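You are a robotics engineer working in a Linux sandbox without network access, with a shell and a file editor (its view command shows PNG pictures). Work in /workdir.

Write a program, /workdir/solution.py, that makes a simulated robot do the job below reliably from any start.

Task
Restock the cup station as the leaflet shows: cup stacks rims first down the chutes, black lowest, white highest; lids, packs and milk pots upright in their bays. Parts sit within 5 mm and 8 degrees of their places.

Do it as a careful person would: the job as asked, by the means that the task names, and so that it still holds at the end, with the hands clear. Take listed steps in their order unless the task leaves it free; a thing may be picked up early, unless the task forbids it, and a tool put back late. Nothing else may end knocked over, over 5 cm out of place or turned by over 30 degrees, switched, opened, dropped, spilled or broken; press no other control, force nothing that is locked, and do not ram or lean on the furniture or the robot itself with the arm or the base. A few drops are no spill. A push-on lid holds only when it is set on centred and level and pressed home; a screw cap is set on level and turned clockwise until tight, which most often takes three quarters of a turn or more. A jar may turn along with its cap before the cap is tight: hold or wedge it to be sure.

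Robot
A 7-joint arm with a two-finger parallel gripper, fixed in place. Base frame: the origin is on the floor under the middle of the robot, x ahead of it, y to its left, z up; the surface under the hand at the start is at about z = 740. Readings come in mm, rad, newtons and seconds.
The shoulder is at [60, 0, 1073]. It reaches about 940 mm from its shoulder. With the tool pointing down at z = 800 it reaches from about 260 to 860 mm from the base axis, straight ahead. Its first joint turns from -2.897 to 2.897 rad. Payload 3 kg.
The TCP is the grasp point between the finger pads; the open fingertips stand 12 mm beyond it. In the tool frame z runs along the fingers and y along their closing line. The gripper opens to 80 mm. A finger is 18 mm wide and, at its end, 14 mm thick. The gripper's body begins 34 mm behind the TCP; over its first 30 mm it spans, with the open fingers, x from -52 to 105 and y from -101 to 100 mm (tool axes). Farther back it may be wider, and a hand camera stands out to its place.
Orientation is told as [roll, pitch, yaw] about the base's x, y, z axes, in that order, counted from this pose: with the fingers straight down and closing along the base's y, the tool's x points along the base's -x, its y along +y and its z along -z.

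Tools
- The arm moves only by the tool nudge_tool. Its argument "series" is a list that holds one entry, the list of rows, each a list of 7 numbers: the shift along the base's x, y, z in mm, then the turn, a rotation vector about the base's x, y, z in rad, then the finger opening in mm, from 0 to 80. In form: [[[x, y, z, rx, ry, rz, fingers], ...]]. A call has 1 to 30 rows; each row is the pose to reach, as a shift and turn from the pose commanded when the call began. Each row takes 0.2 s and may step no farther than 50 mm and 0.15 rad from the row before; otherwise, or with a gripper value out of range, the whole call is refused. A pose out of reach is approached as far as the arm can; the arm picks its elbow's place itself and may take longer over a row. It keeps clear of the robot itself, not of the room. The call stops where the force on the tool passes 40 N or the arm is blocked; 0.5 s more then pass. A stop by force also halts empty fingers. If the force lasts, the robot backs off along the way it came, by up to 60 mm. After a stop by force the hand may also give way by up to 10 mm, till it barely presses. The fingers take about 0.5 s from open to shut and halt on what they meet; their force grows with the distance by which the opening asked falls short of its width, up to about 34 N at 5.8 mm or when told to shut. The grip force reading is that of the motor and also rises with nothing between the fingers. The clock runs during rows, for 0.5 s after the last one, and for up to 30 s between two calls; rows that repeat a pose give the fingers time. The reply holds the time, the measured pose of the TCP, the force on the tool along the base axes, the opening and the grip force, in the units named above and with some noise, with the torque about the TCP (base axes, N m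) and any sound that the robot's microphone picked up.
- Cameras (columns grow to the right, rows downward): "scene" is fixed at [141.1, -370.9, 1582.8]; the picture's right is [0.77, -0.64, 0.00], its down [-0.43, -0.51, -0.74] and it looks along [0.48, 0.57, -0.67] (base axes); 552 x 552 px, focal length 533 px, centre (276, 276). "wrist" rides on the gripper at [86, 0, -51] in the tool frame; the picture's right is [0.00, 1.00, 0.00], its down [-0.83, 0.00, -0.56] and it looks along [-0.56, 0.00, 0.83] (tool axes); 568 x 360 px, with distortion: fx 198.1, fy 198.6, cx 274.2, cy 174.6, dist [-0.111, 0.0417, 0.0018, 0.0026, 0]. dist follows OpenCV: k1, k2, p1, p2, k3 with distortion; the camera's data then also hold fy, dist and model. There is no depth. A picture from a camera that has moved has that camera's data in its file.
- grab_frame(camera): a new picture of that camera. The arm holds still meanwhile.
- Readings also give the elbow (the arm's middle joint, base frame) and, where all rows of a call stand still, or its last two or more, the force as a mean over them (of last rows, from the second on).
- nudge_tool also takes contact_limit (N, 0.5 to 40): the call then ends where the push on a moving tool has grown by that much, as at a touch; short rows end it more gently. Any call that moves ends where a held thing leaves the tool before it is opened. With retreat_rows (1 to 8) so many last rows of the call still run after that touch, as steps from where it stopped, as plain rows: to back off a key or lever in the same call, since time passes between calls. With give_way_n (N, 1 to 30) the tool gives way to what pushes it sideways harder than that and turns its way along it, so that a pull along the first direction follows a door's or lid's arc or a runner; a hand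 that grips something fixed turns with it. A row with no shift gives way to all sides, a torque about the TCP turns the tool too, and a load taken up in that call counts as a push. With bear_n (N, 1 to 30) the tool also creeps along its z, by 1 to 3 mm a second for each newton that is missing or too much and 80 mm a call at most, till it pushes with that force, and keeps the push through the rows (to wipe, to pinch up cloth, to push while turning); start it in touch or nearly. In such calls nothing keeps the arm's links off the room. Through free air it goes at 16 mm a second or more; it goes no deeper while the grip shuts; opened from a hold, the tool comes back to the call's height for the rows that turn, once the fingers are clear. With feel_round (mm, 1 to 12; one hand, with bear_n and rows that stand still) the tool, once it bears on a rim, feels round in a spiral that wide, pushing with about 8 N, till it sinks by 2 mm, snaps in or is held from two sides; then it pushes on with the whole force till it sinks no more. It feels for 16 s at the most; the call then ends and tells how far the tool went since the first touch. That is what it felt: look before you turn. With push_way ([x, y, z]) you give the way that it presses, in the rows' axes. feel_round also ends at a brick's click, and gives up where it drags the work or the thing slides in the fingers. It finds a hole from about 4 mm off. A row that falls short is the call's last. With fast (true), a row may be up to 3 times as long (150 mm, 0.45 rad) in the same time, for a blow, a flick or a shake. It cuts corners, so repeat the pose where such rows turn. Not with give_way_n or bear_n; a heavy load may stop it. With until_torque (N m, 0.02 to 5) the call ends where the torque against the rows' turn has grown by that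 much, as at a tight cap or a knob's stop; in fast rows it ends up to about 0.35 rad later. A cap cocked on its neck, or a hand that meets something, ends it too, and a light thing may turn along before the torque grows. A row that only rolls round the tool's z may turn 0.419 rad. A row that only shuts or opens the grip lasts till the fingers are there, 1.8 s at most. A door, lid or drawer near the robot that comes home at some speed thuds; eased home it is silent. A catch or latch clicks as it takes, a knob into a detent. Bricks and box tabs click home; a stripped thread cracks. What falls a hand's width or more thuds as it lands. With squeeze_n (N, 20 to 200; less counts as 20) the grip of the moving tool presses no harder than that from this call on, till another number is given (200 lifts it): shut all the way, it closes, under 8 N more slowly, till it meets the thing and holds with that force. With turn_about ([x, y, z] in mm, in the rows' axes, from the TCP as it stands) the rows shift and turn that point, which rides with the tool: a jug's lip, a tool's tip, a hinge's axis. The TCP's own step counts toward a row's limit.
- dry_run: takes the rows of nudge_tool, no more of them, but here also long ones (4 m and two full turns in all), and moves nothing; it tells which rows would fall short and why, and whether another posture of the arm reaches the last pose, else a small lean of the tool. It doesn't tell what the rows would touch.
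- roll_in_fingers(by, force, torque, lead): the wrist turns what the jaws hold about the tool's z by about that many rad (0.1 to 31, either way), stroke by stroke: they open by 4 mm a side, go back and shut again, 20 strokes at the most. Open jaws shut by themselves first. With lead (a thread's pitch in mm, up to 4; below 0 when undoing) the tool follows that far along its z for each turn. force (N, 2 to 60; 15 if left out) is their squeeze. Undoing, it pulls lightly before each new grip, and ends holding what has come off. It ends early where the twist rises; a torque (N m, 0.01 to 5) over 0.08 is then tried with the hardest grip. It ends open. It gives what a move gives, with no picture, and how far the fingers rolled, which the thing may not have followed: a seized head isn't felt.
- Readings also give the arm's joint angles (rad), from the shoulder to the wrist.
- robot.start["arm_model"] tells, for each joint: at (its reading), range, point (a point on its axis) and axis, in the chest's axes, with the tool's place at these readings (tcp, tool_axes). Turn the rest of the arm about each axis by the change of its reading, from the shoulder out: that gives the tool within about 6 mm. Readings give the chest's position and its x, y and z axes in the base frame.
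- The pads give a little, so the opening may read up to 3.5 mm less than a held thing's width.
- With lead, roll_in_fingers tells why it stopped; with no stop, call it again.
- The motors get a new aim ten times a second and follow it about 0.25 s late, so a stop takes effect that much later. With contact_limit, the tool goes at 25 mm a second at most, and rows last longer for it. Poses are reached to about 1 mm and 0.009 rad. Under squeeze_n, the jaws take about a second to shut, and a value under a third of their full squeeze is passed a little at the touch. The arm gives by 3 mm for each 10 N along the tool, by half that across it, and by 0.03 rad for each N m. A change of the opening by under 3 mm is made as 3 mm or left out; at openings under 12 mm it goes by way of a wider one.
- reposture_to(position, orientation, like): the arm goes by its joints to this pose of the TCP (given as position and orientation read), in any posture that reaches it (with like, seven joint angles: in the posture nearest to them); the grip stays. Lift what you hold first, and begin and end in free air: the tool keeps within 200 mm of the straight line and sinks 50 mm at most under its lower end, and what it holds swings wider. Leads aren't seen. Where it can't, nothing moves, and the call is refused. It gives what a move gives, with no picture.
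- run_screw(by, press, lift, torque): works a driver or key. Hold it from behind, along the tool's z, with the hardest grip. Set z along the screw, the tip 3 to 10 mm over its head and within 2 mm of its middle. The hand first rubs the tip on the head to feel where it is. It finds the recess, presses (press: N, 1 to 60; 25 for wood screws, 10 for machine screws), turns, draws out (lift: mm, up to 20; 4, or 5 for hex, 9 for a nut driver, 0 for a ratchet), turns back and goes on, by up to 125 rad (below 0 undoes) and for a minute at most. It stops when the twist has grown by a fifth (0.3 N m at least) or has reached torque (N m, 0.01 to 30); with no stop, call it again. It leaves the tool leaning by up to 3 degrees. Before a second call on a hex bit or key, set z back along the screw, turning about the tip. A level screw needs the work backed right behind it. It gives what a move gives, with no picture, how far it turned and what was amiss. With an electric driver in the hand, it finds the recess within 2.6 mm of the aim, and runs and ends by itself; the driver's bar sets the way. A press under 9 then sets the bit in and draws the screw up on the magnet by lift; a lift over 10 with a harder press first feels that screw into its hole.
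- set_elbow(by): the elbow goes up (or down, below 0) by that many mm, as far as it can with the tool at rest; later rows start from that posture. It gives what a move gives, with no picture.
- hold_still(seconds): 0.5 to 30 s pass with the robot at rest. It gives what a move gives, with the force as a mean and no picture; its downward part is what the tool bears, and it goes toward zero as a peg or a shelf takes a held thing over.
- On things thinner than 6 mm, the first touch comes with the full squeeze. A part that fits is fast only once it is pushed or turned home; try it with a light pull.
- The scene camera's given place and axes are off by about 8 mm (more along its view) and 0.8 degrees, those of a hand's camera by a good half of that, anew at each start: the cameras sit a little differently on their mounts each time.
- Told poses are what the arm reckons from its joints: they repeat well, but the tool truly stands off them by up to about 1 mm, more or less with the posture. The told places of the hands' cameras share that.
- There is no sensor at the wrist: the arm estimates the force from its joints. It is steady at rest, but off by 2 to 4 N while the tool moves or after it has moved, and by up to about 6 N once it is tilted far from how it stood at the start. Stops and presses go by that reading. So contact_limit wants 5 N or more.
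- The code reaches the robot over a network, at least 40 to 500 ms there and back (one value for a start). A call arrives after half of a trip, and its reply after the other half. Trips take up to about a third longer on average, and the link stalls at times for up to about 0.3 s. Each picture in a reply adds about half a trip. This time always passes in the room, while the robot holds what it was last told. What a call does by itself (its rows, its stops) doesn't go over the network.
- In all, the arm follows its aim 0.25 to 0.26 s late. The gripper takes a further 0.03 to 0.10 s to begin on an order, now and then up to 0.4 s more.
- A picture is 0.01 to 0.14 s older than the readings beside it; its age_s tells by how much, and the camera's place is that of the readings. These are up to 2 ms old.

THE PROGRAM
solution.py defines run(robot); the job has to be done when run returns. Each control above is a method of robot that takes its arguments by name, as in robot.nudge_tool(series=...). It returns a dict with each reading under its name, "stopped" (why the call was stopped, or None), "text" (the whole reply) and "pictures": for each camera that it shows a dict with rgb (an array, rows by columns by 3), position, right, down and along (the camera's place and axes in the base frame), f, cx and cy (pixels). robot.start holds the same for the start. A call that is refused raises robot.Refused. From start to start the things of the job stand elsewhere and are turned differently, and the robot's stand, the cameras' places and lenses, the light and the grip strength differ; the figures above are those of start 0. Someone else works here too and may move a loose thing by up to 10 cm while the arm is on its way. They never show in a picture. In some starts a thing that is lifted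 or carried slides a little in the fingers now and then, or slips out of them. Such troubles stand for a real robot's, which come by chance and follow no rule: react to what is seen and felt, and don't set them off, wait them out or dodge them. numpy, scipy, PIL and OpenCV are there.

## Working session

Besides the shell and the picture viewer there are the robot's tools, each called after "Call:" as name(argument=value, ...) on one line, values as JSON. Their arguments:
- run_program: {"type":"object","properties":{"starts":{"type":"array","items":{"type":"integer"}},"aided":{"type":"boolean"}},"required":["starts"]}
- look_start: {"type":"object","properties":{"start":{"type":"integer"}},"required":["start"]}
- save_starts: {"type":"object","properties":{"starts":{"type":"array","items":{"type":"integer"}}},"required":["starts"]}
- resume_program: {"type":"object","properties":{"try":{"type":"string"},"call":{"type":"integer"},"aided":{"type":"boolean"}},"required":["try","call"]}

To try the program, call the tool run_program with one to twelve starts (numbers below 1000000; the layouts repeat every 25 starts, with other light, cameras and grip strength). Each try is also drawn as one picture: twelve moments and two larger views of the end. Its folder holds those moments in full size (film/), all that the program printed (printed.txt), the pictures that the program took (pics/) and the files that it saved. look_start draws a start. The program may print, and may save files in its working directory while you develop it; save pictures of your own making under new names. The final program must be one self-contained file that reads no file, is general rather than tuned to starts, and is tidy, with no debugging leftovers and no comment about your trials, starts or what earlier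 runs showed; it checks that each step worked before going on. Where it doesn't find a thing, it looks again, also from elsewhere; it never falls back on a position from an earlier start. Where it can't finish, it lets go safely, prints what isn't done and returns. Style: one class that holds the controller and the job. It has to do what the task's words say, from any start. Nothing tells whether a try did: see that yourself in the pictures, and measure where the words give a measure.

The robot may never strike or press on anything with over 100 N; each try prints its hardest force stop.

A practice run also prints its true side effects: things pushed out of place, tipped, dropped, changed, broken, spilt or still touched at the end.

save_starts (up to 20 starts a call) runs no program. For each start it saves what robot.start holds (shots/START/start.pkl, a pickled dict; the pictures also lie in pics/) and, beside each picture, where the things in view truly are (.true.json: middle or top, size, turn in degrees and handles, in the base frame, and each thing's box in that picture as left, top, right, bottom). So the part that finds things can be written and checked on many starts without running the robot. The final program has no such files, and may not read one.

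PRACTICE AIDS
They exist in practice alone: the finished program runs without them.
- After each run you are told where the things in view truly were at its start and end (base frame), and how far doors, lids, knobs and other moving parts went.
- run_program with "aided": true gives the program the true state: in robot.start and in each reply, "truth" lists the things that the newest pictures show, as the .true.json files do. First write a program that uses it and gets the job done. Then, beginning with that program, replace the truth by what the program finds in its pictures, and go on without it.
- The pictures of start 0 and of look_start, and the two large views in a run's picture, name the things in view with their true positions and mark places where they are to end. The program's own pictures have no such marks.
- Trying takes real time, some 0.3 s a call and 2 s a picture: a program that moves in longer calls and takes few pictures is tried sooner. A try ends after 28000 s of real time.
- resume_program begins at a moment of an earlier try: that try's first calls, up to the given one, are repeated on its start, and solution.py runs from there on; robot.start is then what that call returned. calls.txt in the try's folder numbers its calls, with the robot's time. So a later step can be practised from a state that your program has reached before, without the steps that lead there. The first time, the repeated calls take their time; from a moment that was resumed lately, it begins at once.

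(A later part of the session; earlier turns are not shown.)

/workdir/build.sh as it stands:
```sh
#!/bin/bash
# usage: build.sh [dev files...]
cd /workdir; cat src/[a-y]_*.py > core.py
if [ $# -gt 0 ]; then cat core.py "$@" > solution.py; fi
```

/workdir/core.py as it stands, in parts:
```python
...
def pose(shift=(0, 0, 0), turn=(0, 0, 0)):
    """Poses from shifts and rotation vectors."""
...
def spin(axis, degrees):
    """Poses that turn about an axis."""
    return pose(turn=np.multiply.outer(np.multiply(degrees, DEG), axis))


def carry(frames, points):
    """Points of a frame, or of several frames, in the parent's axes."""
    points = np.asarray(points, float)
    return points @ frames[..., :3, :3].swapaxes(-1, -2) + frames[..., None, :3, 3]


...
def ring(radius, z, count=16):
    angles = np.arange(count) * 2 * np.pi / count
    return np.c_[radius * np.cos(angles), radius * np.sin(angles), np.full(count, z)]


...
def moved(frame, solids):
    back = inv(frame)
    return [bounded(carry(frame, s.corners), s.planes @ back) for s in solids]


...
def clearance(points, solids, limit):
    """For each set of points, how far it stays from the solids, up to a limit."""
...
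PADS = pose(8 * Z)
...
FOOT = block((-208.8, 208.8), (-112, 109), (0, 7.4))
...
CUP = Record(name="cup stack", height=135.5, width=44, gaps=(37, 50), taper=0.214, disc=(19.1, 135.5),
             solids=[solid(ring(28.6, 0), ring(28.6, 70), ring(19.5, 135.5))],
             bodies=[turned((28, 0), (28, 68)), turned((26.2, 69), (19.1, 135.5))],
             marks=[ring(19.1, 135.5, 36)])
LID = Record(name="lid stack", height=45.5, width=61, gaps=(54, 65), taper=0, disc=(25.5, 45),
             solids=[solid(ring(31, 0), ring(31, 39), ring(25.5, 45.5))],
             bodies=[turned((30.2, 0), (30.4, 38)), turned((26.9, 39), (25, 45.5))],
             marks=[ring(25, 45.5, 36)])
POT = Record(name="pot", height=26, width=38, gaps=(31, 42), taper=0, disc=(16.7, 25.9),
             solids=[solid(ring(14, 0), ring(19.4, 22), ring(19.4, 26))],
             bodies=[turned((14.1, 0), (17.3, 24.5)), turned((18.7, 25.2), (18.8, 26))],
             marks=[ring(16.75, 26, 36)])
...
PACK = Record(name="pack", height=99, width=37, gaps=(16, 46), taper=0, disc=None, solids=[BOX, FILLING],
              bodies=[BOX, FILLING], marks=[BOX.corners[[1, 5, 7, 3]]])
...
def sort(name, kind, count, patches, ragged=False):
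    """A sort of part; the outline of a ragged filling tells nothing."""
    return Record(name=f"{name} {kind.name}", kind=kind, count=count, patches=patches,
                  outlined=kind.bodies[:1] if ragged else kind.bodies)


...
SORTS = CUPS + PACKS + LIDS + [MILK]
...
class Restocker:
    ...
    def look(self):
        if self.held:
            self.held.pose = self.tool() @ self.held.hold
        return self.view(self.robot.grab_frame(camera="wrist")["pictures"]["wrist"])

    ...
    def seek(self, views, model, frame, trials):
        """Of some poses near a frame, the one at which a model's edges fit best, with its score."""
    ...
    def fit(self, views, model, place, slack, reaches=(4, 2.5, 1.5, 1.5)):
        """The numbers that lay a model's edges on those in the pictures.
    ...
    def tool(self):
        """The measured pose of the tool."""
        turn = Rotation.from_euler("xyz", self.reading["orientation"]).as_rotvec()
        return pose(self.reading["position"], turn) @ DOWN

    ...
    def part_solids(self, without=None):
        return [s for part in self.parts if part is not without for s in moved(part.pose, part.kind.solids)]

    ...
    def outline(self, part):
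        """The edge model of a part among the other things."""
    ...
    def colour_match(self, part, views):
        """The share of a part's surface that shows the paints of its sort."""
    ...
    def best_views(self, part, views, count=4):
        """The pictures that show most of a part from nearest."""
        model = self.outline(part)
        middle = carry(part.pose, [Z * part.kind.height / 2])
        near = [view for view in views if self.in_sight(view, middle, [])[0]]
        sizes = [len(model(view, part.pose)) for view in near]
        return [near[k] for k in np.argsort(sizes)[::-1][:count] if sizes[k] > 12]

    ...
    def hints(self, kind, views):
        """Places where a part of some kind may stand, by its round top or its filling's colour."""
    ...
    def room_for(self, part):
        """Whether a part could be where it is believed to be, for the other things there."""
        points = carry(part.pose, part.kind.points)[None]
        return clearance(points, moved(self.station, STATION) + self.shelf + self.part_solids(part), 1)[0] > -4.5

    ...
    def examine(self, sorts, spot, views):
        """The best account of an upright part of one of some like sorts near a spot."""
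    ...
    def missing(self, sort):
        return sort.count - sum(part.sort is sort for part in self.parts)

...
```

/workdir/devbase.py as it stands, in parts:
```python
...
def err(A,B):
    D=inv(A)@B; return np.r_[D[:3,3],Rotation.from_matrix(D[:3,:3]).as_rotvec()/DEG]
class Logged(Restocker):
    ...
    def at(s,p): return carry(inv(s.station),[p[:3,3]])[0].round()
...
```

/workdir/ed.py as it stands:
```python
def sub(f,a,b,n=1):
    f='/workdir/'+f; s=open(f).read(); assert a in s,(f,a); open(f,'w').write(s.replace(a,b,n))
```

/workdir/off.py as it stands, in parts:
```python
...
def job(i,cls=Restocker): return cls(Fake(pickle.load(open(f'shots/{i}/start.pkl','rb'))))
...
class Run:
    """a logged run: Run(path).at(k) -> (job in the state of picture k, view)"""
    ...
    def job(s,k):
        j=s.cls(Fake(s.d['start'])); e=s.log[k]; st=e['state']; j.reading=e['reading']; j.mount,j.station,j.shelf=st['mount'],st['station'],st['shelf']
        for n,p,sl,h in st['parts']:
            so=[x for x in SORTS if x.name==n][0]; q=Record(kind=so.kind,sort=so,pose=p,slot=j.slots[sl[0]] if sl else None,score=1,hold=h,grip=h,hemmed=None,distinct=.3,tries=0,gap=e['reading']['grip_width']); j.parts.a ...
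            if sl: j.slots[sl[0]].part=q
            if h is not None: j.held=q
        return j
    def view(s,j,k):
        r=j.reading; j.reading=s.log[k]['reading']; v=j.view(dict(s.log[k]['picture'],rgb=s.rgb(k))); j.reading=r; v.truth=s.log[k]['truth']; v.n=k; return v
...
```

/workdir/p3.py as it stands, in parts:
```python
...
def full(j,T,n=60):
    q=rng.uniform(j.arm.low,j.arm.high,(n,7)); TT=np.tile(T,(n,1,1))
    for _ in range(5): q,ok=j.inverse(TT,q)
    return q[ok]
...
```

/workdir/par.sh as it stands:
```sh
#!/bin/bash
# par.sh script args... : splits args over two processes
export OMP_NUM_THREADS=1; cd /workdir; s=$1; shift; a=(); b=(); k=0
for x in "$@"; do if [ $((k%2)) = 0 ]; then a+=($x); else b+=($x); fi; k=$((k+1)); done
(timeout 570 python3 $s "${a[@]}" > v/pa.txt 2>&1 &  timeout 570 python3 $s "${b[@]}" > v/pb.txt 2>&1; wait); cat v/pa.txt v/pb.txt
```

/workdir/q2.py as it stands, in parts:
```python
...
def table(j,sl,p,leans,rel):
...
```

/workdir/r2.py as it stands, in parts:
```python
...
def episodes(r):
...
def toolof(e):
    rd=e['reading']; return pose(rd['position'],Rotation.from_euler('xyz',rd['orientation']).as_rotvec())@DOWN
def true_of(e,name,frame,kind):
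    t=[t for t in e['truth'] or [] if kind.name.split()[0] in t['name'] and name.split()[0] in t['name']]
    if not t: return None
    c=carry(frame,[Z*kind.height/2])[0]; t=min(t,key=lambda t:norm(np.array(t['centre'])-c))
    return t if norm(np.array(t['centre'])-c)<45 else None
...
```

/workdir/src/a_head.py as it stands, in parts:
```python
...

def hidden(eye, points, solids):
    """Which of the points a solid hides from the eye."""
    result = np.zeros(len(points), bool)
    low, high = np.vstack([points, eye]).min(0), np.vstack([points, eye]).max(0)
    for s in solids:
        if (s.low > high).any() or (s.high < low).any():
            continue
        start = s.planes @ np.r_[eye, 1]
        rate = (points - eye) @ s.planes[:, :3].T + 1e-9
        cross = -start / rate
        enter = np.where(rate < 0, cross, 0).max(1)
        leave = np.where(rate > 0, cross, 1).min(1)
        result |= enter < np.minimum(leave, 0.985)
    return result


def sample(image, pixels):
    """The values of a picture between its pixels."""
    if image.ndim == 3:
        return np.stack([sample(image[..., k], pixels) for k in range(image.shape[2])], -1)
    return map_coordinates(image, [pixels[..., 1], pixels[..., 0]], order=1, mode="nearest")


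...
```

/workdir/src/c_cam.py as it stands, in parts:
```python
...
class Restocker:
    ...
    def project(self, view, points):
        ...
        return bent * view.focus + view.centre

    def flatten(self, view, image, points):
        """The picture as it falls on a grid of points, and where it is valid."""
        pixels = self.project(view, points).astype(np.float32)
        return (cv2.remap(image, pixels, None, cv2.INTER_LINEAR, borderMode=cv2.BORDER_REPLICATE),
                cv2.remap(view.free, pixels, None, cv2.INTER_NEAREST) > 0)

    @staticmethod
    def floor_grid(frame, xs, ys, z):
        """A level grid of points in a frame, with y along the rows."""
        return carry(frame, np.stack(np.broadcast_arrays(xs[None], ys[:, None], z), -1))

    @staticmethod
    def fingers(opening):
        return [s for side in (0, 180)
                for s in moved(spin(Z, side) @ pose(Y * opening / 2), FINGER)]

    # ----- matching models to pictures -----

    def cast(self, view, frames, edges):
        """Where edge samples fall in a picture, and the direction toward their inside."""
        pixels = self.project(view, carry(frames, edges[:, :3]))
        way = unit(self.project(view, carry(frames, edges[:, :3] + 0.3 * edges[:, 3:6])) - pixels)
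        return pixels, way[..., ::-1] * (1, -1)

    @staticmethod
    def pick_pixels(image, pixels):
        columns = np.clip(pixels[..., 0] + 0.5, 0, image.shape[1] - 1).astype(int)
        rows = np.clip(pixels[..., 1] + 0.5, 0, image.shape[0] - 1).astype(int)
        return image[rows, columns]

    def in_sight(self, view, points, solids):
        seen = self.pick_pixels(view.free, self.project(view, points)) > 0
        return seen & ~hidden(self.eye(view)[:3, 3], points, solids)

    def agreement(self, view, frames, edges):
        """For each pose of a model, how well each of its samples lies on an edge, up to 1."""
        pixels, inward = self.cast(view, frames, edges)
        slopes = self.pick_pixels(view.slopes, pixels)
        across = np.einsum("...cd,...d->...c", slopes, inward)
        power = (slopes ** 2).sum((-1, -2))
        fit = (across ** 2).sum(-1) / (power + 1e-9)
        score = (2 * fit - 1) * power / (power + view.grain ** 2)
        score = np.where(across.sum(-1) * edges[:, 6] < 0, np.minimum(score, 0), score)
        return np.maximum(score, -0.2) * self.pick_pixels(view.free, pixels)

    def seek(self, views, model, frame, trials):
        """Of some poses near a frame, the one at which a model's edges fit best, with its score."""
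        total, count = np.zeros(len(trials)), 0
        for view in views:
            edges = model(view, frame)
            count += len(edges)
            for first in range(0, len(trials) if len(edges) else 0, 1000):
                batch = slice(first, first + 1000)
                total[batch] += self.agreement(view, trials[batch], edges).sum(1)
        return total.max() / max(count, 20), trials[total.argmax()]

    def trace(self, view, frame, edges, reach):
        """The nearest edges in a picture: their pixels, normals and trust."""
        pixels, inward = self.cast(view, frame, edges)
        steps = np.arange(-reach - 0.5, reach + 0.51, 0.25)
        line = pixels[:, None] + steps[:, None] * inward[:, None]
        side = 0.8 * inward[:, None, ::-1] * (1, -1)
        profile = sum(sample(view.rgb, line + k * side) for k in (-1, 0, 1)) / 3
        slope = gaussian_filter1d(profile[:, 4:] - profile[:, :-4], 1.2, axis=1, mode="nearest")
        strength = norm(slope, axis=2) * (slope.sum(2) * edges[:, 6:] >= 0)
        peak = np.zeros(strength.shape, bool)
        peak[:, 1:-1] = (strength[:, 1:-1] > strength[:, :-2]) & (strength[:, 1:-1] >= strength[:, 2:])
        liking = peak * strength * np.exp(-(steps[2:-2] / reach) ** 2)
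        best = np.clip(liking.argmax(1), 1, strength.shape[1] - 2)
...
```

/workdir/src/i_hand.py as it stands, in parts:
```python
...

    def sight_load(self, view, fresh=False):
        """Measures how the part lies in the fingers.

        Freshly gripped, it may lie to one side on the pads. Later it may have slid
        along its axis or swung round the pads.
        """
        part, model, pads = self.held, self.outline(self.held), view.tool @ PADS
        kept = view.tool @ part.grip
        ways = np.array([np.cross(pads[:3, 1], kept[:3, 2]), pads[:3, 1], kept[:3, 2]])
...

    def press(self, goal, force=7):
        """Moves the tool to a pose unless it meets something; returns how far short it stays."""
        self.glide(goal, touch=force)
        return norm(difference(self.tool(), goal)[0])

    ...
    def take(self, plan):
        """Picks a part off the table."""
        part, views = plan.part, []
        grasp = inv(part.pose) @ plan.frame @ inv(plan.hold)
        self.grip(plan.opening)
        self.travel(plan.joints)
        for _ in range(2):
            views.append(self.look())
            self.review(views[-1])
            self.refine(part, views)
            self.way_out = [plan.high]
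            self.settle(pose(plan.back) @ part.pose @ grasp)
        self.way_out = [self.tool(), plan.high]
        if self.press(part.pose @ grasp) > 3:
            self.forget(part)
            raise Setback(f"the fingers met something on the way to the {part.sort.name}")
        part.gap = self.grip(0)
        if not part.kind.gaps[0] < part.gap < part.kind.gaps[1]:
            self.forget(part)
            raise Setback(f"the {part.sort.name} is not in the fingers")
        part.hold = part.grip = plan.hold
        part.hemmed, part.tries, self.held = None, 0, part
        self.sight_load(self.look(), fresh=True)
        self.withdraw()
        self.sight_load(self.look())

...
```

View /workdir/v/a.png

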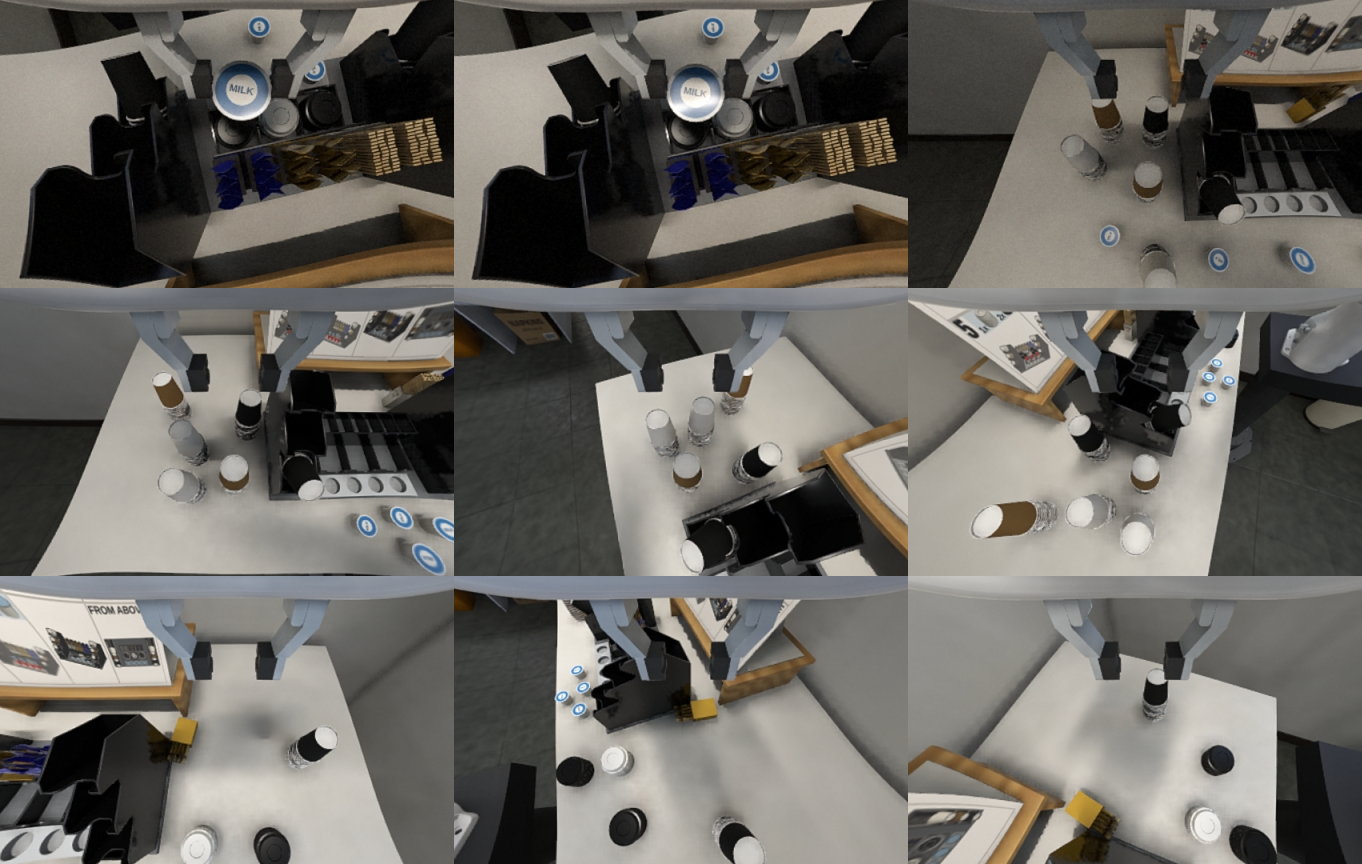

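```bash
cd /workdir && cat > r4.py <<'E'
from off import *
def dbg(n,ks,kind):
    r=Run(n); j=r.job(ks[0]); vs=[r.view(j,k) for k in ks]
    sorts=[s for s in SORTS if s.kind is kind]
    hs=j.hints(kind,vs); solids=moved(j.station,[FOOT])+j.part_solids()
    print(n,ks,[s.name for s in SORTS if j.missing(s)])
    for h in hs[:16]:
        c=clearance(h[None,None]+3*Z,solids,10)[0]
        if c>8:
            p=j.examine(sorts,h,vs); bv=j.best_views(p,vs)
            print('  ',carry(inv(j.station),[h])[0],p.sort.name,round(p.score,2),'col',round(j.colour_match(p,bv),2),[round(j.colour_match(p,[v]),2) for v in bv],j.room_for(p))
        else: print('   x',carry(inv(j.station),[h])[0])
dbg('013_start7',[25,26,27],CUP); dbg('013_start9',[31,32,33],CUP)
E
python3 r4.py
```

```text
013_start7 [25, 26, 27] ['brown cup stack', 'coffee pack']
   [-284.  -72.    0.] black cup stack 0.63 col 1.0 [np.float64(1.0), np.float64(1.0), np.float64(1.0)] True
   x [-372.  -92.    0.]
   x [-258.   50.    0.]
   x [-372.  -12.    0.]
   x [-426.   98.    0.]
   x [-98. -60.   0.]
   [-122. -150.    0.] white cup stack 0.17 col 0.62 [np.float64(0.69), np.float64(0.56)] True
   x [-190.  -76.    0.]
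   [-406.   60.    0.] black cup stack 0 col 0.0 [np.float64(0.0), np.float64(0.0), np.float64(0.0)] False
   [ -70. -136.    0.] white cup stack 0.28 col 0.59 [np.float64(0.62), np.float64(0.56)] True
   x [-142.  -66.    0.]
   x [-104. -100.    0.]
   x [-136. -100.    0.]
   x [-60. -60.   0.]
   [-378.   24.    0.] white cup stack 0.0 col 0.98 [np.float64(1.0), np.float64(0.94), np.float64(1.0)] False
   [-260.   14.    0.] black cup stack 0 col 0.06 [np.float64(0.0), np.float64(0.0), np.float64(0.0)] False
013_start9 [31, 32, 33] ['brown cup stack']
   [-288.  -48.    0.] black cup stack 0.64 col 1.0 [np.float64(1.0), np.float64(1.0), np.float64(1.0)] True
   x [-274. -182.    0.]
   x [-406.    0.    0.]
   x [-270.   78.    0.]
   x [-372.   90.    0.]
   x [-104.  -52.    0.]
   [-278. -144.    0.] white cup stack 0.0 col 0.81 [np.float64(0.75), np.float64(0.83), np.float64(0.79)] False
   [-114. -152.    0.] white cup stack 0.07 col 0.69 [np.float64(0.75), np.float64(0.62)] True
   x [-176. -110.    0.]
   [-212. -150.    0.] white cup stack 0.11 col 0.79 [np.float64(1.0), np.float64(0.75), np.float64(0.62)] True
   [-380.  -28.    0.] white cup stack 0.0 col 0.87 [np.float64(1.0), np.float64(0.8), np.float64(0.94)] False
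   x [-110.  -94.    0.]
   x [-54. -94.   0.]
   x [-76. -92.   0.]
   x [-242. -198.    0.]
   x [-364.   56.    0.]
```

```bash
cd /workdir && python3 - <<'E'
from ed import *
s=open('src/i_hand.py').read()
a=s.index('    def sight_load('); b=s.index('    def press(')
s=s[:a]+'''    def sight_grip(self, view):
        """Measures where on the pads a part was caught while it still rests on the table."""
        part, model = self.held, self.outline(self.held)
        start = view.tool @ part.hold
        offsets = np.outer(np.arange(-3, 3.1, 0.5), np.cross(view.tool[:3, 1], start[:3, 2]))
        start = self.seek([view], model, start, pose(offsets) @ start)[1]
        shift, quality = self.fit([view], model, lambda shift: pose(shift) @ start, (1, 1, 1), (3, 2, 1.5))
        if quality > 0.3:
            part.hold = part.grip = inv(view.tool) @ pose(shift) @ start
        return quality

    def sight_load(self, view):
        """Measures how far the held part has slid along its axis and swung round the pads."""
        part, model, pads = self.held, self.outline(self.held), view.tool @ PADS
        kept = view.tool @ part.grip

        def fitted(start, slide, swing):
            def place(numbers):
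                return pads @ pose(Y * numbers[0], Y * numbers[1]) @ inv(pads) @ start @ pose(Z * numbers[2])

            numbers, quality = self.fit([view], model, place, (0.3, swing, slide), (2, 1.5))
            return quality, place(numbers)

        if len(model(view, kept)) < 20:
            return
        quality, part.pose = fitted(kept, 0.15, 0.006)
        slides = np.arange(-6, 0.3 * part.kind.height, 1.0)
        narrowed = part.gap - self.reading["grip_width"]
        slides = slides[(np.abs(slides * part.kind.taper - narrowed) < 0.7) | (part.kind.taper == 0)]
        least, sunk = quality + 0.12, kept @ pose(np.outer(-slides, Z))
        for turns in np.arange(-24, 25).reshape(7, 7) if least < 1 and len(slides) else []:
            trials = (pads @ spin(Y, turns) @ inv(pads))[:, None] @ sunk
            score, frame = fitted(self.seek([view], model, kept, trials.reshape(-1, 4, 4))[1], 1, 0.03)
            if score > max(least, quality):
                quality, part.pose = score, frame
        part.hold = inv(view.tool) @ part.pose
        if quality > least:
            part.grip, part.gap = part.hold, self.reading["grip_width"]
        return quality

'''+s[b:]
s=s.replace("self.sight_load(self.look(), fresh=True)","self.sight_grip(self.look())")
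open('src/i_hand.py','w').write(s)
E
./build.sh; cat > r5.py <<'E'
from r2 import *
# replay in-hand estimator on runs with fresh pictures
for n in sys.argv[1:]:
    r=Run(n); allr=[]
    for (name,_,_,hold),ks in episodes(r):
        j=r.job(ks[0]); p=j.held; rows=[]; st=None
        for i,k in enumerate(ks):
            if 'look_at' in r.log[k]['tag'] or 'slide' in r.log[k]['tag']: continue
            j,v=r.at(k); p=j.held
            if st: p.hold,p.grip,p.gap=st
            p.pose=v.tool@p.hold
            q=j.sight_load(v) if st else j.sight_grip(v); st=(p.hold,p.grip,p.gap)
            F=v.tool@p.hold; t=true_of(r.log[k],name,F,p.kind); e=err(PADS,p.hold@inv(hold)@PADS)
            if t:
                x=np.cross(v.tool[:3,1],F[:3,2]); d=np.array(t['centre'])-carry(F,[Z*p.kind.height/2])[0]
                rows.append((k,q or 0,d@x,d@F[:3,2],t['tilt']-np.degrees(np.arccos(np.clip(F[2,2],-1,1))),e[4]))
            elif p.kind is POT and (abs(e[4])>2 or norm(e[:3])>3): print('   pot',k,q,e)
        if rows:
            rows=np.array(rows); allr+=[(p.kind.name,*x) for x in rows]
            if np.abs(rows[:,2:5]).max()>2.5: print(n[4:],name,np.degrees(np.arccos(-hold[2,2])).round(),' | '.join('%d q%.2f x%.1f z%.1f dt%.0f sw%.0f'%tuple(x) for x in rows[np.abs(rows[:,2:5]).max(1)>2.5][:4]),f'({len(rows)})')
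    for kd in (CUP,PACK,LID):
        a=np.array([x[1:] for x in allr if x[0]==kd.name]); print('  ',kd.name,len(a),'mean',a[:,2:5].mean(0),'sd',a[:,2:5].std(0))
E
./par.sh r5.py 013_start{6,7,8,9}
```

```text
start6 black cup stack 45.0 19 q0.63 x0.7 z2.8 dt1 sw1 | 20 q0.78 x1.1 z3.5 dt2 sw2 (4)
start6 sugar pack 25.0 116 q0.06 x-1.6 z4.0 dt18 sw0 | 117 q0.22 x6.6 z6.0 dt0 sw20 | 118 q0.05 x5.7 z6.8 dt28 sw20 | 119 q0.03 x5.7 z7.0 dt28 sw20 (6)
   pot 247 0.6010486898117495 [-0.43  0.36  1.49 -0.    3.93 -0.  ]
   pot 253 0.5959437348460424 [ 1.23  0.28  0.92  0.    3.54 -0.  ]
   pot 254 0.5789473684210527 [ 1.25  0.36  0.99 -0.    3.42 -0.  ]
   cup stack 24 mean [-0.03  1.06  0.26] sd [0.78 0.93 0.62]
   pack 37 mean [0.77 1.86 3.11] sd [2.05 2.7  8.29]
   lid stack 13 mean [ 0.9   0.25 -0.03] sd [0.54 0.37 0.39]
start8 sugar pack 56.0 17 q0.32 x-8.3 z-0.8 dt10 sw-0 | 18 q0.00 x-7.5 z-1.0 dt10 sw-0 | 19 q0.77 x-7.7 z-0.6 dt10 sw0 | 20 q0.80 x-7.4 z-0.9 dt9 sw0 (4)
start8 black cup stack 45.0 26 q0.74 x-4.5 z-0.5 dt-4 sw-5 | 27 q0.67 x-3.5 z-0.6 dt-5 sw-5 | 28 q0.70 x-4.4 z-0.4 dt-5 sw-5 | 29 q0.80 x-5.3 z2.8 dt-7 sw-7 (19)
start8 black cup stack 45.0 55 q0.72 x-4.9 z0.4 dt-5 sw-5 | 56 q0.46 x-5.0 z1.0 dt-5 sw-6 | 60 q0.65 x0.7 z2.9 dt2 sw3 | 62 q0.72 x1.2 z2.7 dt2 sw4 (17)
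start8 sugar pack 0.0 139 q0.55 x-5.0 z1.9 dt-12 sw-12 (7)
   pot 182 0.6045785609851865 [-1.48  0.52  1.06  0.    3.9   0.  ]
   cup stack 44 mean [-6.72  4.43 -7.9 ] sd [10.17  4.73 13.37]
   pack 39 mean [-0.77  0.7   0.52] sd [2.57 0.7  3.61]
   lid stack 12 mean [ 1.    0.84 -0.52] sd [0.85 0.44 0.89]
/workdir/r5.py:20: RuntimeWarning: invalid value encountered in arccos
  if np.abs(rows[:,2:5]).max()>2.5: print(n[4:],name,np.degrees(np.arccos(-hold[2,2])).round(),' | '.join('%d q%.2f x%.1f z%.1f dt%.0f sw%.0f'%tuple(x) for x in rows[np.abs(rows[:,2:5]).max(1)>2.5][:4]),f'({len(rows)})')
start7 brown cup stack 45.0 32 q0.83 x-3.7 z1.9 dt-5 sw-4 | 33 q0.72 x-3.8 z2.6 dt-5 sw-4 | 34 q0.70 x-5.0 z6.0 dt-5 sw-4 | 35 q0.61 x-5.0 z5.8 dt-6 sw-4 (16)
start7 black cup stack 45.0 76 q0.76 x-1.4 z4.3 dt-1 sw-2 | 77 q0.58 x-4.2 z1.2 dt-5 sw-5 | 79 q0.81 x-4.2 z2.0 dt-5 sw-5 (17)
start7 black cup stack 45.0 108 q0.80 x0.1 z3.5 dt1 sw4 | 109 q0.83 x0.6 z4.2 dt0 sw4 | 110 q0.56 x-0.3 z3.6 dt1 sw4 | 111 q0.58 x-0.1 z3.9 dt1 sw4 (13)
start7 brown cup stack nan 117 q0.68 x-2.7 z0.8 dt-0 sw0 (4)
start7 black lid stack 30.0 291 q0.54 x-0.3 z-0.2 dt3 sw-3 (4)
   pot 311 0.7162103726800564 [ 1.49  1.43 -1.86 -0.    4.    0.  ]
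   pot 312 0.5493601047330432 [ 1.54  1.45 -1.95 -0.    4.07  0.  ]
   cup stack 63 mean [-0.5   1.4  -0.21] sd [1.7  1.83 1.77]
   pack 29 mean [ 0.39  0.04 -0.13] sd [0.58 1.07 0.44]
   lid stack 12 mean [0.6  0.41 0.31] sd [0.67 0.79 0.98]
start9 black cup stack 45.0 19 q0.60 x0.8 z3.4 dt2 sw2 | 20 q0.65 x1.3 z3.6 dt2 sw2 | 21 q0.49 x0.6 z3.3 dt2 sw2 | 22 q0.62 x0.1 z3.3 dt1 sw2 (10)
start9 black cup stack 60.0 53 q0.75 x0.9 z2.5 dt0 sw0 | 54 q0.80 x-2.4 z3.0 dt-3 sw0 | 55 q0.70 x-2.1 z2.4 dt-3 sw-0 | 56 q0.69 x-2.1 z2.6 dt-4 sw-0 (7)
start9 sugar pack 25.0 114 q0.17 x3.4 z-0.7 dt2 sw-0 | 115 q0.32 x-10.0 z22.3 dt1 sw-18 | 116 q0.11 x-11.1 z17.7 dt28 sw-18 | 117 q0.10 x-11.2 z17.9 dt28 sw-18 (4)
start9 coffee pack 32.0 142 q0.55 x2.4 z-3.0 dt-4 sw4 (4)
start9 black lid stack 30.0 183 q0.41 x1.3 z-1.4 dt5 sw-5 | 184 q0.46 x1.5 z-1.3 dt5 sw-5 (4)
   pot 204 0.9374378638771864 [-2.12  0.74  3.42  0.   -0.9  -0.  ]
   pot 205 0.8163790896341399 [-2.09  0.85  3.35  0.   -1.04 -0.  ]
   pot 206 0.79182546037548 [-2.15  0.92  3.47  0.   -0.84 -0.  ]
   pot 207 0.7394015087800867 [-2.89  0.94  4.37  0.   -1.64 -0.  ]
   pot 208 0.827182222689901 [-1.2   1.11  2.41  0.    2.38 -0.  ]
   pot 209 0.7488982834599235 [-1.97  0.86  3.36  0.    0.5  -0.  ]
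   pot 210 0.8371964822021815 [-1.91  1.09  3.26  0.    0.31 -0.  ]
   pot 211 0.7484248930252857 [-4.69  0.84  6.68  0.   -2.06 -0.  ]
   pot 212 0.589586124369284 [-4.74  1.11  6.83  0.   -1.72 -0.  ]
   pot 213 0.7171052631578947 [-4.73  0.87  6.81  0.   -1.76 -0.  ]
   pot 218 0.8126731099266755 [ 1.14  0.93 -0.45 -0.    2.03  0.  ]
   pot 219 0.6791107690503412 [ 1.19  0.25 -0.65 -0.    2.01  0.  ]
   pot 220 0.8028409792416131 [ 1.14  0.4  -0.48 -0.    2.05 -0.  ]
   cup stack 27 mean [-0.41  1.93 -0.12] sd [0.98 1.13 1.56]
   pack 28 mean [-1.46  2.61  1.79] sd [3.42 5.88 7.28]
   lid stack 15 mean [0.59 0.21 0.56] sd [0.94 0.7  1.92]
```

```bash
cd /workdir && python3 - <<'E'
from ed import *
s=open('src/a_head.py').read()
a=s.index('def hidden('); b=s.index('def sample(')
s=s[:a]+'''def first_hit(eye, rays, solids):
    """At what multiple of their length rays from the eye enter a solid; infinity where they miss."""
    result = np.full(len(rays), np.inf)
    for s in solids:
        rate = rays @ s.planes[:, :3].T + 1e-9
        cross = -(s.planes @ np.r_[eye, 1]) / rate
        enter, leave = np.where(rate < 0, cross, 0).max(1), np.where(rate > 0, cross, np.inf).min(1)
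        result = np.where(enter < leave, np.minimum(result, enter), result)
    return result


def hidden(eye, points, solids):
    """Which of the points a solid hides from the eye."""
    low, high = np.vstack([points, eye]).min(0), np.vstack([points, eye]).max(0)
    near = [s for s in solids if (s.low <= high).all() and (s.high >= low).all()]
    return first_hit(eye, points - eye, near) < 0.985


'''+s[b:]
open('src/a_head.py','w').write(s)
sub('src/c_cam.py','''    def flatten(self''','''    def rays(self, view, pixels):
        """The directions in which the camera sees some pixels."""
        flat = cv2.undistortPoints((pixels - view.centre)[:, None] / view.focus, np.eye(3), np.array(view.lens, float))
        return np.c_[flat[:, 0], np.ones(len(flat))] @ self.eye(view)[:3, :3].T

    def flatten(self''')
s=open('src/i_hand.py').read()
a=s.index('    def sight_grip('); b=s.index('    def press(')
s=s[:a]+'''    @staticmethod
    def relief(view):
        """The slopes of a picture's lightness, each against the contrast round it."""
        slopes = view.slopes.sum(2) / np.sqrt(np.float32(3))
        return slopes / np.sqrt(cv2.GaussianBlur((slopes ** 2).sum(2), (0, 0), 3) + view.grain ** 2)[..., None]

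    def sight_grip(self, view):
        """Measures where on the pads the part was caught, and notes the pattern that it shows there."""
        part, model = self.held, self.outline(self.held)
        start = view.tool @ part.hold
        offsets = np.outer(np.arange(-3, 3.1, 0.5), np.cross(view.tool[:3, 1], start[:3, 2]))
        found = self.seek([view], model, start, pose(offsets) @ start)[1]
        shift, quality = self.fit([view], model, lambda shift: pose(shift) @ found, (1, 1, 0.02), (3, 2, 1.5))
        part.pose = pose(shift) @ found if quality > 0.3 else start
        part.hold = part.grip = inv(view.tool) @ part.pose

        eye, bodies = self.eye(view)[:3, 3], moved(part.pose, part.kind.bodies)
        inside = np.zeros_like(view.free)
        for body in bodies:
            cv2.fillConvexPoly(inside, cv2.convexHull(self.project(view, body.corners).round().astype(np.int32)), 1)
        relief = self.relief(view)
        marked = (cv2.erode(inside, np.ones((5, 5))) & view.free) * (norm(relief, axis=2) > 0.6)
        pixels = self.random.permutation(np.argwhere(marked))[:600, ::-1]
        rays = self.rays(view, pixels)
        depths = first_hit(eye, rays, bodies)
        hit = np.isfinite(depths)
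        part.marks = carry(inv(part.pose), eye + rays[hit] * depths[hit, None])
        part.pattern = self.pick_pixels(relief, pixels[hit])
        return quality

    def sight_load(self, view):
        """Measures how far the held part has slid along its axis and swung round the pads."""
        part, relief = self.held, self.relief(view)

        def match(holds):
            pixels = self.project(view, carry(view.tool @ holds, part.marks)).astype(np.float32)
            seen = cv2.remap(relief, pixels, None, cv2.INTER_LINEAR)
            return (seen * part.pattern).sum((1, 2)) / (part.pattern ** 2).sum()

        def best(hold, swings, slides):
            holds = (PADS @ spin(Y, swings) @ inv(PADS))[:, None] @ hold @ pose(np.outer(-slides, Z))
            holds = holds.reshape(-1, 4, 4)
            return holds[match(holds).argmax()]

        slides = np.arange(-3, 0.3 * part.kind.height, 0.6)
        if part.kind.taper:
            slides = (part.gap - self.reading["grip_width"]) / part.kind.taper + np.arange(-3, 3.1, 0.6)
        fine = np.linspace(-0.6, 0.6, 7)
        hold = best(best(part.grip, np.arange(-24, 24.1, 0.75), slides), fine, fine)
        before, after = match(np.array([part.hold, hold]))
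        if after > max(1.15 * before + 0.05, 0.2):
            part.hold, part.pose = hold, view.tool @ hold
        return before, after

'''+s[b:]
open('src/i_hand.py','w').write(s)
E
./build.sh; cat > r5.py <<'E'
from r2 import *
# replay in-hand estimator
for n in sys.argv[1:]:
    r=Run(n); allr=[]; Q=[]
    for (name,_,_,hold),ks in episodes(r):
        j=r.job(ks[0]); p=j.held; rows=[]; st=None
        for i,k in enumerate(ks):
            if 'look_at' in r.log[k]['tag'] or 'slide' in r.log[k]['tag']: continue
            j,v=r.at(k); p=j.held
            if st: p.hold,p.grip,p.gap,p.marks,p.pattern=st
            p.pose=v.tool@p.hold
            q=j.sight_load(v) if st else (j.sight_grip(v),)*2
            if st: Q.append((p.sort.name,max(q)))
            st=(p.hold,p.grip,p.gap,p.marks,p.pattern)
            F=v.tool@p.hold; t=true_of(r.log[k],name,F,p.kind); e=err(PADS,p.hold@inv(p.grip)@PADS)
            if t:
                x=np.cross(v.tool[:3,1],F[:3,2]); d=np.array(t['centre'])-carry(F,[Z*p.kind.height/2])[0]
                rows.append((k,*q,d@x,d@F[:3,2],t['tilt']-np.degrees(np.arccos(np.clip(F[2,2],-1,1))),e[4]))
            elif p.kind is POT and (abs(e[4])>2 or norm(e[:3])>3): print('   pot',k,np.array(q),e)
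        if rows:
            rows=np.array(rows); allr+=[(p.kind.name,*x) for x in rows]
            if np.abs(rows[:,3:6]).max()>2.5: print(n[4:],name,np.degrees(np.arccos(np.clip(-hold[2,2],-1,1))).round(),' | '.join('%d q%.2f/%.2f x%.1f z%.1f dt%.0f sw%.0f'%tuple(x) for x in rows[np.abs(rows[:,3:6]).max(1)>2.5][:3]),f'({len(rows)})')
    print('  ',' '.join(f"{kd.name[:3]} {np.median(a[:,3:6],0)} {np.percentile(np.abs(a[:,3:6]),90,axis=0)}" for kd in (CUP,PACK,LID) for a in [np.array([x[1:] for x in allr if x[0]==kd.name])] if len(a)))
    print('   minq',{s.name[:8]:round(float(min(q for m,q in Q if m==s.name)),2) for s in SORTS if any(m==s.name for m,q in Q)})
E
time ./par.sh r5.py 013_start{6,7,8,9}
```

```text
start6 black cup stack 45.0 19 q0.18/0.47 x-2.8 z-0.5 dt-3 sw-4 | 20 q0.51/0.52 x-3.0 z0.2 dt-4 sw-4 (4)
start6 black cup stack 45.0 40 q0.31/0.46 x-2.5 z-0.8 dt-3 sw-3 | 41 q0.46/0.48 x-2.5 z-1.2 dt-3 sw-3 (4)
start6 sugar pack 25.0 116 q0.06/0.06 x-1.6 z4.0 dt18 sw-0 | 117 q0.40/0.40 x-0.5 z3.5 dt19 sw-0 | 118 q0.25/0.29 x-1.1 z4.5 dt9 sw-0 (6)
   cup [-0.41 -0.33 -0.1 ] [2.5  0.95 2.99] pac [ 0.87  0.19 -0.16] [1.91 3.33 2.67] lid [ 0.92  0.23 -0.15] [1.58 0.68 0.54]
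   minq {'black cu': 0.46, 'brown cu': 0.37, 'white cu': 0.46, 'stirrer ': 0.23, 'sugar pa': 0.15, 'coffee p': 0.1, 'black li': 0.36, 'white li': 0.71, 'milk pot': 0.14}
start8 sugar pack 56.0 17 q0.31/0.31 x-8.3 z-0.8 dt10 sw-0 | 18 q0.79/0.82 x-7.5 z-1.0 dt10 sw-0 | 19 q0.19/0.50 x-13.3 z3.6 dt2 sw-8 (4)
start8 black cup stack 45.0 26 q0.19/0.39 x-1.9 z-4.5 dt-1 sw-2 | 27 q0.36/0.38 x-0.9 z-4.5 dt-2 sw-2 | 31 q0.27/0.36 x-2.1 z-1.2 dt-3 sw-1 (19)
start8 black cup stack 45.0 55 q0.01/0.33 x-7.6 z3.8 dt-9 sw-9 | 56 q0.27/0.33 x-7.5 z4.4 dt-8 sw-9 | 57 q0.13/0.30 x-2.8 z0.3 dt-3 sw-4 (17)
start8 sugar pack 0.0 132 q0.14/0.25 x-5.1 z1.4 dt-13 sw-13 (4)
start8 sugar pack 0.0 140 q0.13/0.24 x-9.6 z8.5 dt1 sw-25 | 141 q0.19/0.19 x-9.1 z8.9 dt-25 sw-25 | 142 q0.13/0.13 x-9.2 z8.6 dt-25 sw-25 (7)
start8 black lid stack 20.0 154 q0.77/0.85 x2.5 z-0.0 dt-0 sw0 | 156 q0.49/0.55 x2.5 z0.2 dt0 sw0 (4)
   pot 174 [-0.19  0.33] [ 1.85 -0.    2.1  -0.   16.35  0.  ]
   pot 175 [-0.35  0.16] [ 1.85 -0.    2.1  -0.   16.35  0.  ]
   pot 194 [0.18 0.31] [-0.35 -0.   -0.49  0.   10.5   0.  ]
   cup [-0.93  0.08 -1.75] [4.13 2.15 4.61] pac [ 0.62  0.47 -0.16] [9.09 3.35 9.66] lid [ 1.81 -0.06 -0.11] [2.49 0.85 0.57]
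   minq {'black cu': 0.25, 'brown cu': 0.6, 'white cu': 0.42, 'stirrer ': 0.07, 'sugar pa': 0.13, 'coffee p': 0.04, 'black li': 0.46, 'white li': 0.68, 'milk pot': 0.16}
start7 brown cup stack 45.0 31 q0.67/0.84 x-2.6 z-0.1 dt0 sw-1 | 32 q0.16/0.31 x-4.7 z2.7 dt-6 sw-5 | 33 q0.31/0.32 x-4.9 z3.5 dt-6 sw-5 (16)
start7 black cup stack 45.0 77 q0.30/0.41 x-6.3 z4.1 dt-7 sw-7 | 78 q0.39/0.39 x-6.3 z4.0 dt-6 sw-7 | 79 q0.39/0.40 x-5.9 z4.0 dt-6 sw-7 (17)
start7 stirrer pack 12.0 136 q0.36/0.51 x0.2 z-4.0 dt-2 sw-2 | 137 q0.51/0.53 x0.2 z-4.0 dt-1 sw-2 (5)
start7 black lid stack 30.0 290 q0.15/0.26 x3.0 z-2.1 dt-5 sw5 | 291 q0.23/0.24 x2.6 z-2.0 dt-4 sw5 (4)
   pot 311 [0.39 0.74] [ 1.03 -0.   -1.71 -0.    3.9   0.  ]
   pot 312 [0.74 0.81] [ 1.03 -0.   -1.71 -0.    3.9   0.  ]
   pot 325 [0.26 0.43] [ 0.09 -0.    0.39  0.   -2.1  -0.  ]
   pot 326 [0.4  0.41] [ 0.09 -0.    0.39  0.   -2.1  -0.  ]
   cup [-1.73  0.27 -0.41] [6.19 4.02 6.36] pac [ 0.7  -0.   -0.12] [1.66 1.98 0.86] lid [ 1.39 -0.15 -0.14] [2.54 1.9  3.81]
   minq {'black cu': 0.36, 'brown cu': 0.27, 'white cu': 0.42, 'stirrer ': 0.34, 'sugar pa': 0.3, 'coffee p': 0.04, 'black li': 0.24, 'white li': 0.46, 'milk pot': 0.25}
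start9 black cup stack 45.0 19 q0.20/0.31 x-3.9 z0.7 dt-4 sw-4 | 20 q0.22/0.32 x-2.2 z-0.8 dt-3 sw-3 | 21 q0.12/0.22 x-4.5 z-0.0 dt-5 sw-5 (10)
start9 white cup stack 15.0 45 q0.07/0.20 x14.5 z6.2 dt19 sw21 | 46 q0.04/0.22 x-2.8 z1.2 dt-3 sw-0 | 47 q0.18/0.18 x-2.8 z0.9 dt-2 sw-0 (5)
start9 black cup stack 60.0 53 q0.24/0.57 x3.1 z1.0 dt2 sw3 | 54 q0.18/0.25 x0.0 z-3.1 dt-1 sw3 | 55 q0.17/0.28 x-26.6 z4.6 dt-27 sw-25 (7)
start9 sugar pack 25.0 114 q0.17/0.17 x3.4 z-0.7 dt2 sw-0 | 115 q0.04/0.13 x2.9 z-1.1 dt18 sw-0 | 116 q0.00/0.12 x3.2 z-5.8 dt11 sw-0 (4)
start9 sugar pack 0.0 155 q0.07/0.25 x10.5 z2.6 dt-22 sw22 | 156 q0.07/0.17 x10.5 z2.4 dt-23 sw22 (4)
start9 black lid stack 30.0 181 q0.33/0.33 x2.5 z-0.6 dt-1 sw0 | 182 q0.53/0.59 x3.3 z-0.4 dt1 sw0 | 183 q-0.00/0.26 x4.4 z-2.5 dt-5 sw6 (4)
start9 milk pot 15.0 198 q0.54/0.55 x-2.6 z1.2 dt-0 sw-0 (4)
   pot 204 [0.19 0.9 ] [-2.57 -0.    3.57  0.   -0.75  0.  ]
   pot 205 [0.81 0.81] [-2.57 -0.    3.57  0.   -0.75  0.  ]
   pot 206 [0.8  0.81] [-2.57 -0.    3.57  0.   -0.75  0.  ]
   pot 207 [0.71 0.8 ] [-2.57 -0.    3.57  0.   -0.75  0.  ]
   pot 208 [0.78 0.79] [-2.57 -0.    3.57  0.   -0.75  0.  ]
   pot 209 [0.79 0.8 ] [-2.57 -0.    3.57  0.   -0.75  0.  ]
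   pot 210 [0.77 0.77] [-2.57 -0.    3.57  0.   -0.75  0.  ]
   pot 211 [0.35 0.69] [-4.77  0.    6.67  0.   -0.6  -0.  ]
   pot 212 [0.69 0.74] [-4.77  0.    6.67  0.   -0.6  -0.  ]
   pot 213 [0.8  0.84] [-4.77  0.    6.67  0.   -0.6  -0.  ]
   cup [-1.3   0.38 -0.72] [19.28  4.49 22.15] pac [-0.15  0.1  -0.14] [ 3.38  2.46 13.11] lid [ 1.08 -0.19 -0.52] [3.95 1.85 3.31]
   minq {'black cu': 0.22, 'brown cu': 0.54, 'white cu': 0.18, 'stirrer ': 0.56, 'sugar pa': 0.09, 'coffee p': 0.08, 'black li': 0.26, 'white li': 0.42, 'milk pot': 0.55}
real	0m45.710s
user	1m14.387s
sys	0m12.050s
```

```bash
cd /workdir && cat > r6.py <<'E'
from r2 import *
# radial profile of gradient strength on the cup's top, in fresh pictures and in hover pictures
out=[]
for n,ks in (('013_start7',(17,19,24,30,32,33,61,63,68,75,77)),('013_start9',(17,19,43)),('013_start6',(17,19,38,40))):
    r=Run(n)
    for k in ks:
        j,v=r.at(k); p=j.held
        if not p: continue
        k0=[e for e in episodes(r) if k in e[1]][0]; F=v.tool@k0[0][3]
        rad=np.arange(15,21.01,.25); best=None
        for dx in np.arange(-2.5,2.6,.25):
            for dy in np.arange(-1.5,1.6,.25):
                pts=np.array([ring(x,135.5,48) for x in rad])+(dx,dy,0); g=sample(v.grey,j.project(v,carry(F,pts.reshape(-1,3)))).reshape(len(rad),-1)
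                d=np.median(np.abs(g[2:]-g[:-2]),axis=1); sc=(d**2).sum()
                if not best or sc>best[0]: best=(sc,dx,dy,d)
        print(n[4:],k,best[1:3],' '.join('%2d'%x for x in best[3]))
print(' '.join('%.2f'%x for x in rad[1:-1]))
E
python3 r6.py
```

```text
start7 17 (np.float64(-1.0), np.float64(1.0))  1  0  1  1  1  0  1  1  3  8 14 16 10 10 27 39 24 12  4  4  2  1  1
start7 19 (np.float64(-1.5), np.float64(0.0))  0  0  0  0  0  0  1  1  1  2  5  8  8 12 20 41 52 43 22  7  2  2  1
start7 24 (np.float64(-1.75), np.float64(-0.5))  1  1  1  1  1  1  1  1  2 11 13 12  7 13 38 46 22 13  4  4  3  2  2
start7 30 (np.float64(0.25), np.float64(1.0))  2  1  1  1  2 15 30 25 14 27 34 21 16 25 51 53 44 11  5  3  2  1  1
start7 32 (np.float64(-1.0), np.float64(-0.25))  1  1  1  1  3  9 13  9  5 14 24 19  9 20 27 45 43 30 10  5  2  2  3
start7 33 (np.float64(-1.0), np.float64(-0.25))  2  2  1  1  1  4 11 14  9  8 20 25 21 13 22 39 46 39 21  8  3  2  2
start7 61 (np.float64(-0.5), np.float64(0.25))  2  2  2  3  4  4  5  5  2  7 12 21 17 12 45 65 44 19  3  2  1  0  0
start7 63 (np.float64(0.0), np.float64(0.0))  1  1  2  2  2  1  1  1  2  2  7 12 13  9 14 36 49 41 19  5  2  2  1
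start7 68 (np.float64(1.0), np.float64(-0.25))  1  0  0  0  0  0  0  1  1  2  3  4  7  8 12 21 19 14  8  9  6  2  2
start7 75 (np.float64(-0.25), np.float64(1.5))  1  1  1  1  3 11 28 24 19 16 20 24 22 19 32 57 53 47 28  8  3  3  2
start7 77 (np.float64(-0.5), np.float64(0.25))  1  1  1  1  2  5 10  7  6  8 17 19 11 14 27 42 56 38 16  9  5  4  2
start9 17 (np.float64(0.0), np.float64(1.0))  2  2  2  2  3 14 27 18 15 18 18 17 26 34 61 52 34 12  4  2  1  2  1
start9 19 (np.float64(-1.0), np.float64(0.25))  1  1  2  2  4  7  4  3  4 11 14 11 11 11 20 35 32 23  9  4  3  2  2
start9 43 (np.float64(-0.25), np.float64(1.25))  1  1  1  1  0  1  1  2  1  3  6 12 18 25 10  7 19 20  7  2  1  1  1
start6 17 (np.float64(-0.75), np.float64(0.75))  3  2  2  3  8 14 14 12 13 12 11 16 24 37 48 41 25  9  4  1  1  1  1
start6 19 (np.float64(-1.5), np.float64(1.5))  1  1  1  1  2  2  2  1  3  9 12 10  9  7 23 36 33 20  7  2  2  1  1
start6 38 (np.float64(-0.5), np.float64(1.5))  2  2  2  3  8 15 13 10  8 11 15 12 12 24 33 30 34 25  9  2  1  1  0
start6 40 (np.float64(-1.5), np.float64(0.75))  1  1  1  1  2  4  6  6  6  7 11  9  7 11 22 29 29 18  8  2  2  1  1
15.25 15.50 15.75 16.00 16.25 16.50 16.75 17.00 17.25 17.50 17.75 18.00 18.25 18.50 18.75 19.00 19.25 19.50 19.75 20.00 20.25 20.50 20.75
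```

```bash
cd /workdir && cat > r7.py <<'E'
from r2 import *
for n in ('013_start7','013_start9'):
    r=Run(n); E=[];T=[]
    for k,e in enumerate(r.log[:120]):
        p=e['picture']; told=pose(p['position']); told[:3,:3]=np.array([p[x] for x in('right','down','along')]).T
        E.append(inv(toolof(e))@told); T.append(e['tag'].split()[:3])
    ref=E[16]
    print(ref[:3,3], r.log[16]['picture'])
    for k in list(range(0,4))+list(range(15,36)): print(k,T[k][:2],(E[k][:3,3]-ref[:3,3]),err(ref,E[k])[3:],r.log[k]['picture'].get('age_s'))
    break
E
python3 r7.py
```

```text
[ 85.42   0.75 -50.1 ] {'position': array([ 646.5, -676.8,  978.3]), 'right': array([-0.98, -0.2 ,  0.  ]), 'down': array([-0.19,  0.92,  0.33]), 'along': array([-0.07,  0.33, -0.94]), 'f': 198.1, 'cx': 274.2, 'cy': 174.6, 'fy': 198.6, 'dist': array([-0.11,  0.04,  0.  ,  0.  ,  0.  ]), 'model': 'radial', 'age_s': 0.1}
0 ['look_at', 'survey'] [0.28 0.56 0.17] [-0.01 -0.14  0.12] 0.11
1 ['look_at', 'survey'] [ 1.1  -0.08  0.42] [-0.01  0.09 -0.06] 0.121
2 ['look_at', 'survey'] [-0.26 -0.76  0.03] [-0.02 -0.06  0.15] 0.114
3 ['look_at', 'survey'] [ 0.54 -1.52 -0.36] [-0.    0.07  0.05] 0.128
15 ['take', 'take'] [ 0.   -0.09  0.02] [-0.02 -0.02  0.09] 0.114
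16 ['take', 'take'] [0. 0. 0.] [-0.  0. -0.] 0.1
17 ['take', 'take'] [ 0.07 -0.18 -0.22] [0.01 0.01 0.1 ] 0.127
18 ['take', 'take'] [-0.16 -0.5   0.18] [-0.09 -0.01 -0.07] 0.104
19 ['aim', 'lower'] [ 1.4  -1.23 -0.27] [ 0.02 -0.1   0.01] 0.102
20 ['aim', 'lower'] [ 1.46 -1.49 -0.46] [0.02 0.05 0.02] 0.125
21 ['put', 'put'] [ 1.62 -1.67 -0.68] [-0.08 -0.04 -0.01] 0.112
22 ['take', 'take'] [ 0.46 -1.09 -0.23] [ 0.03 -0.07  0.07] 0.119
23 ['take', 'take'] [ 0.32 -1.54 -0.14] [ 0.07 -0.04  0.05] 0.128
24 ['take', 'take'] [ 0.75 -1.71 -0.05] [ 0.04 -0.08  0.05] 0.115
25 ['look_at', 'search'] [ 1.12 -1.18  0.3 ] [-0.01 -0.08  0.16] 0.113
26 ['look_at', 'search'] [ 1.47 -1.01 -0.21] [-0.03 -0.05  0.17] 0.104
27 ['look_at', 'search'] [ 0.45 -1.64  0.06] [ 0.02  0.02 -0.01] 0.131
28 ['take', 'take'] [-0.28 -0.61 -0.82] [ 0.02 -0.03  0.11] 0.116
29 ['take', 'take'] [-0.43 -0.16 -0.58] [ 0.02 -0.    0.05] 0.129
30 ['take', 'take'] [-0.22 -0.58 -0.73] [-0.04  0.    0.03] 0.129
31 ['take', 'take'] [-0.25 -0.84 -0.16] [-0.    0.   -0.05] 0.13
32 ['aim', 'lower'] [ 0.96 -1.68  0.15] [ 0.   -0.04 -0.03] 0.107
33 ['aim', 'lower'] [ 1.4  -1.74 -0.32] [-0.01 -0.02 -0.  ] 0.121
34 ['aim', 'lower'] [ 1.04 -1.55  0.22] [0.05 0.04 0.06] 0.111
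35 ['aim', 'lower'] [ 1.43 -1.32  0.43] [-0.02 -0.02  0.11] 0.132
```

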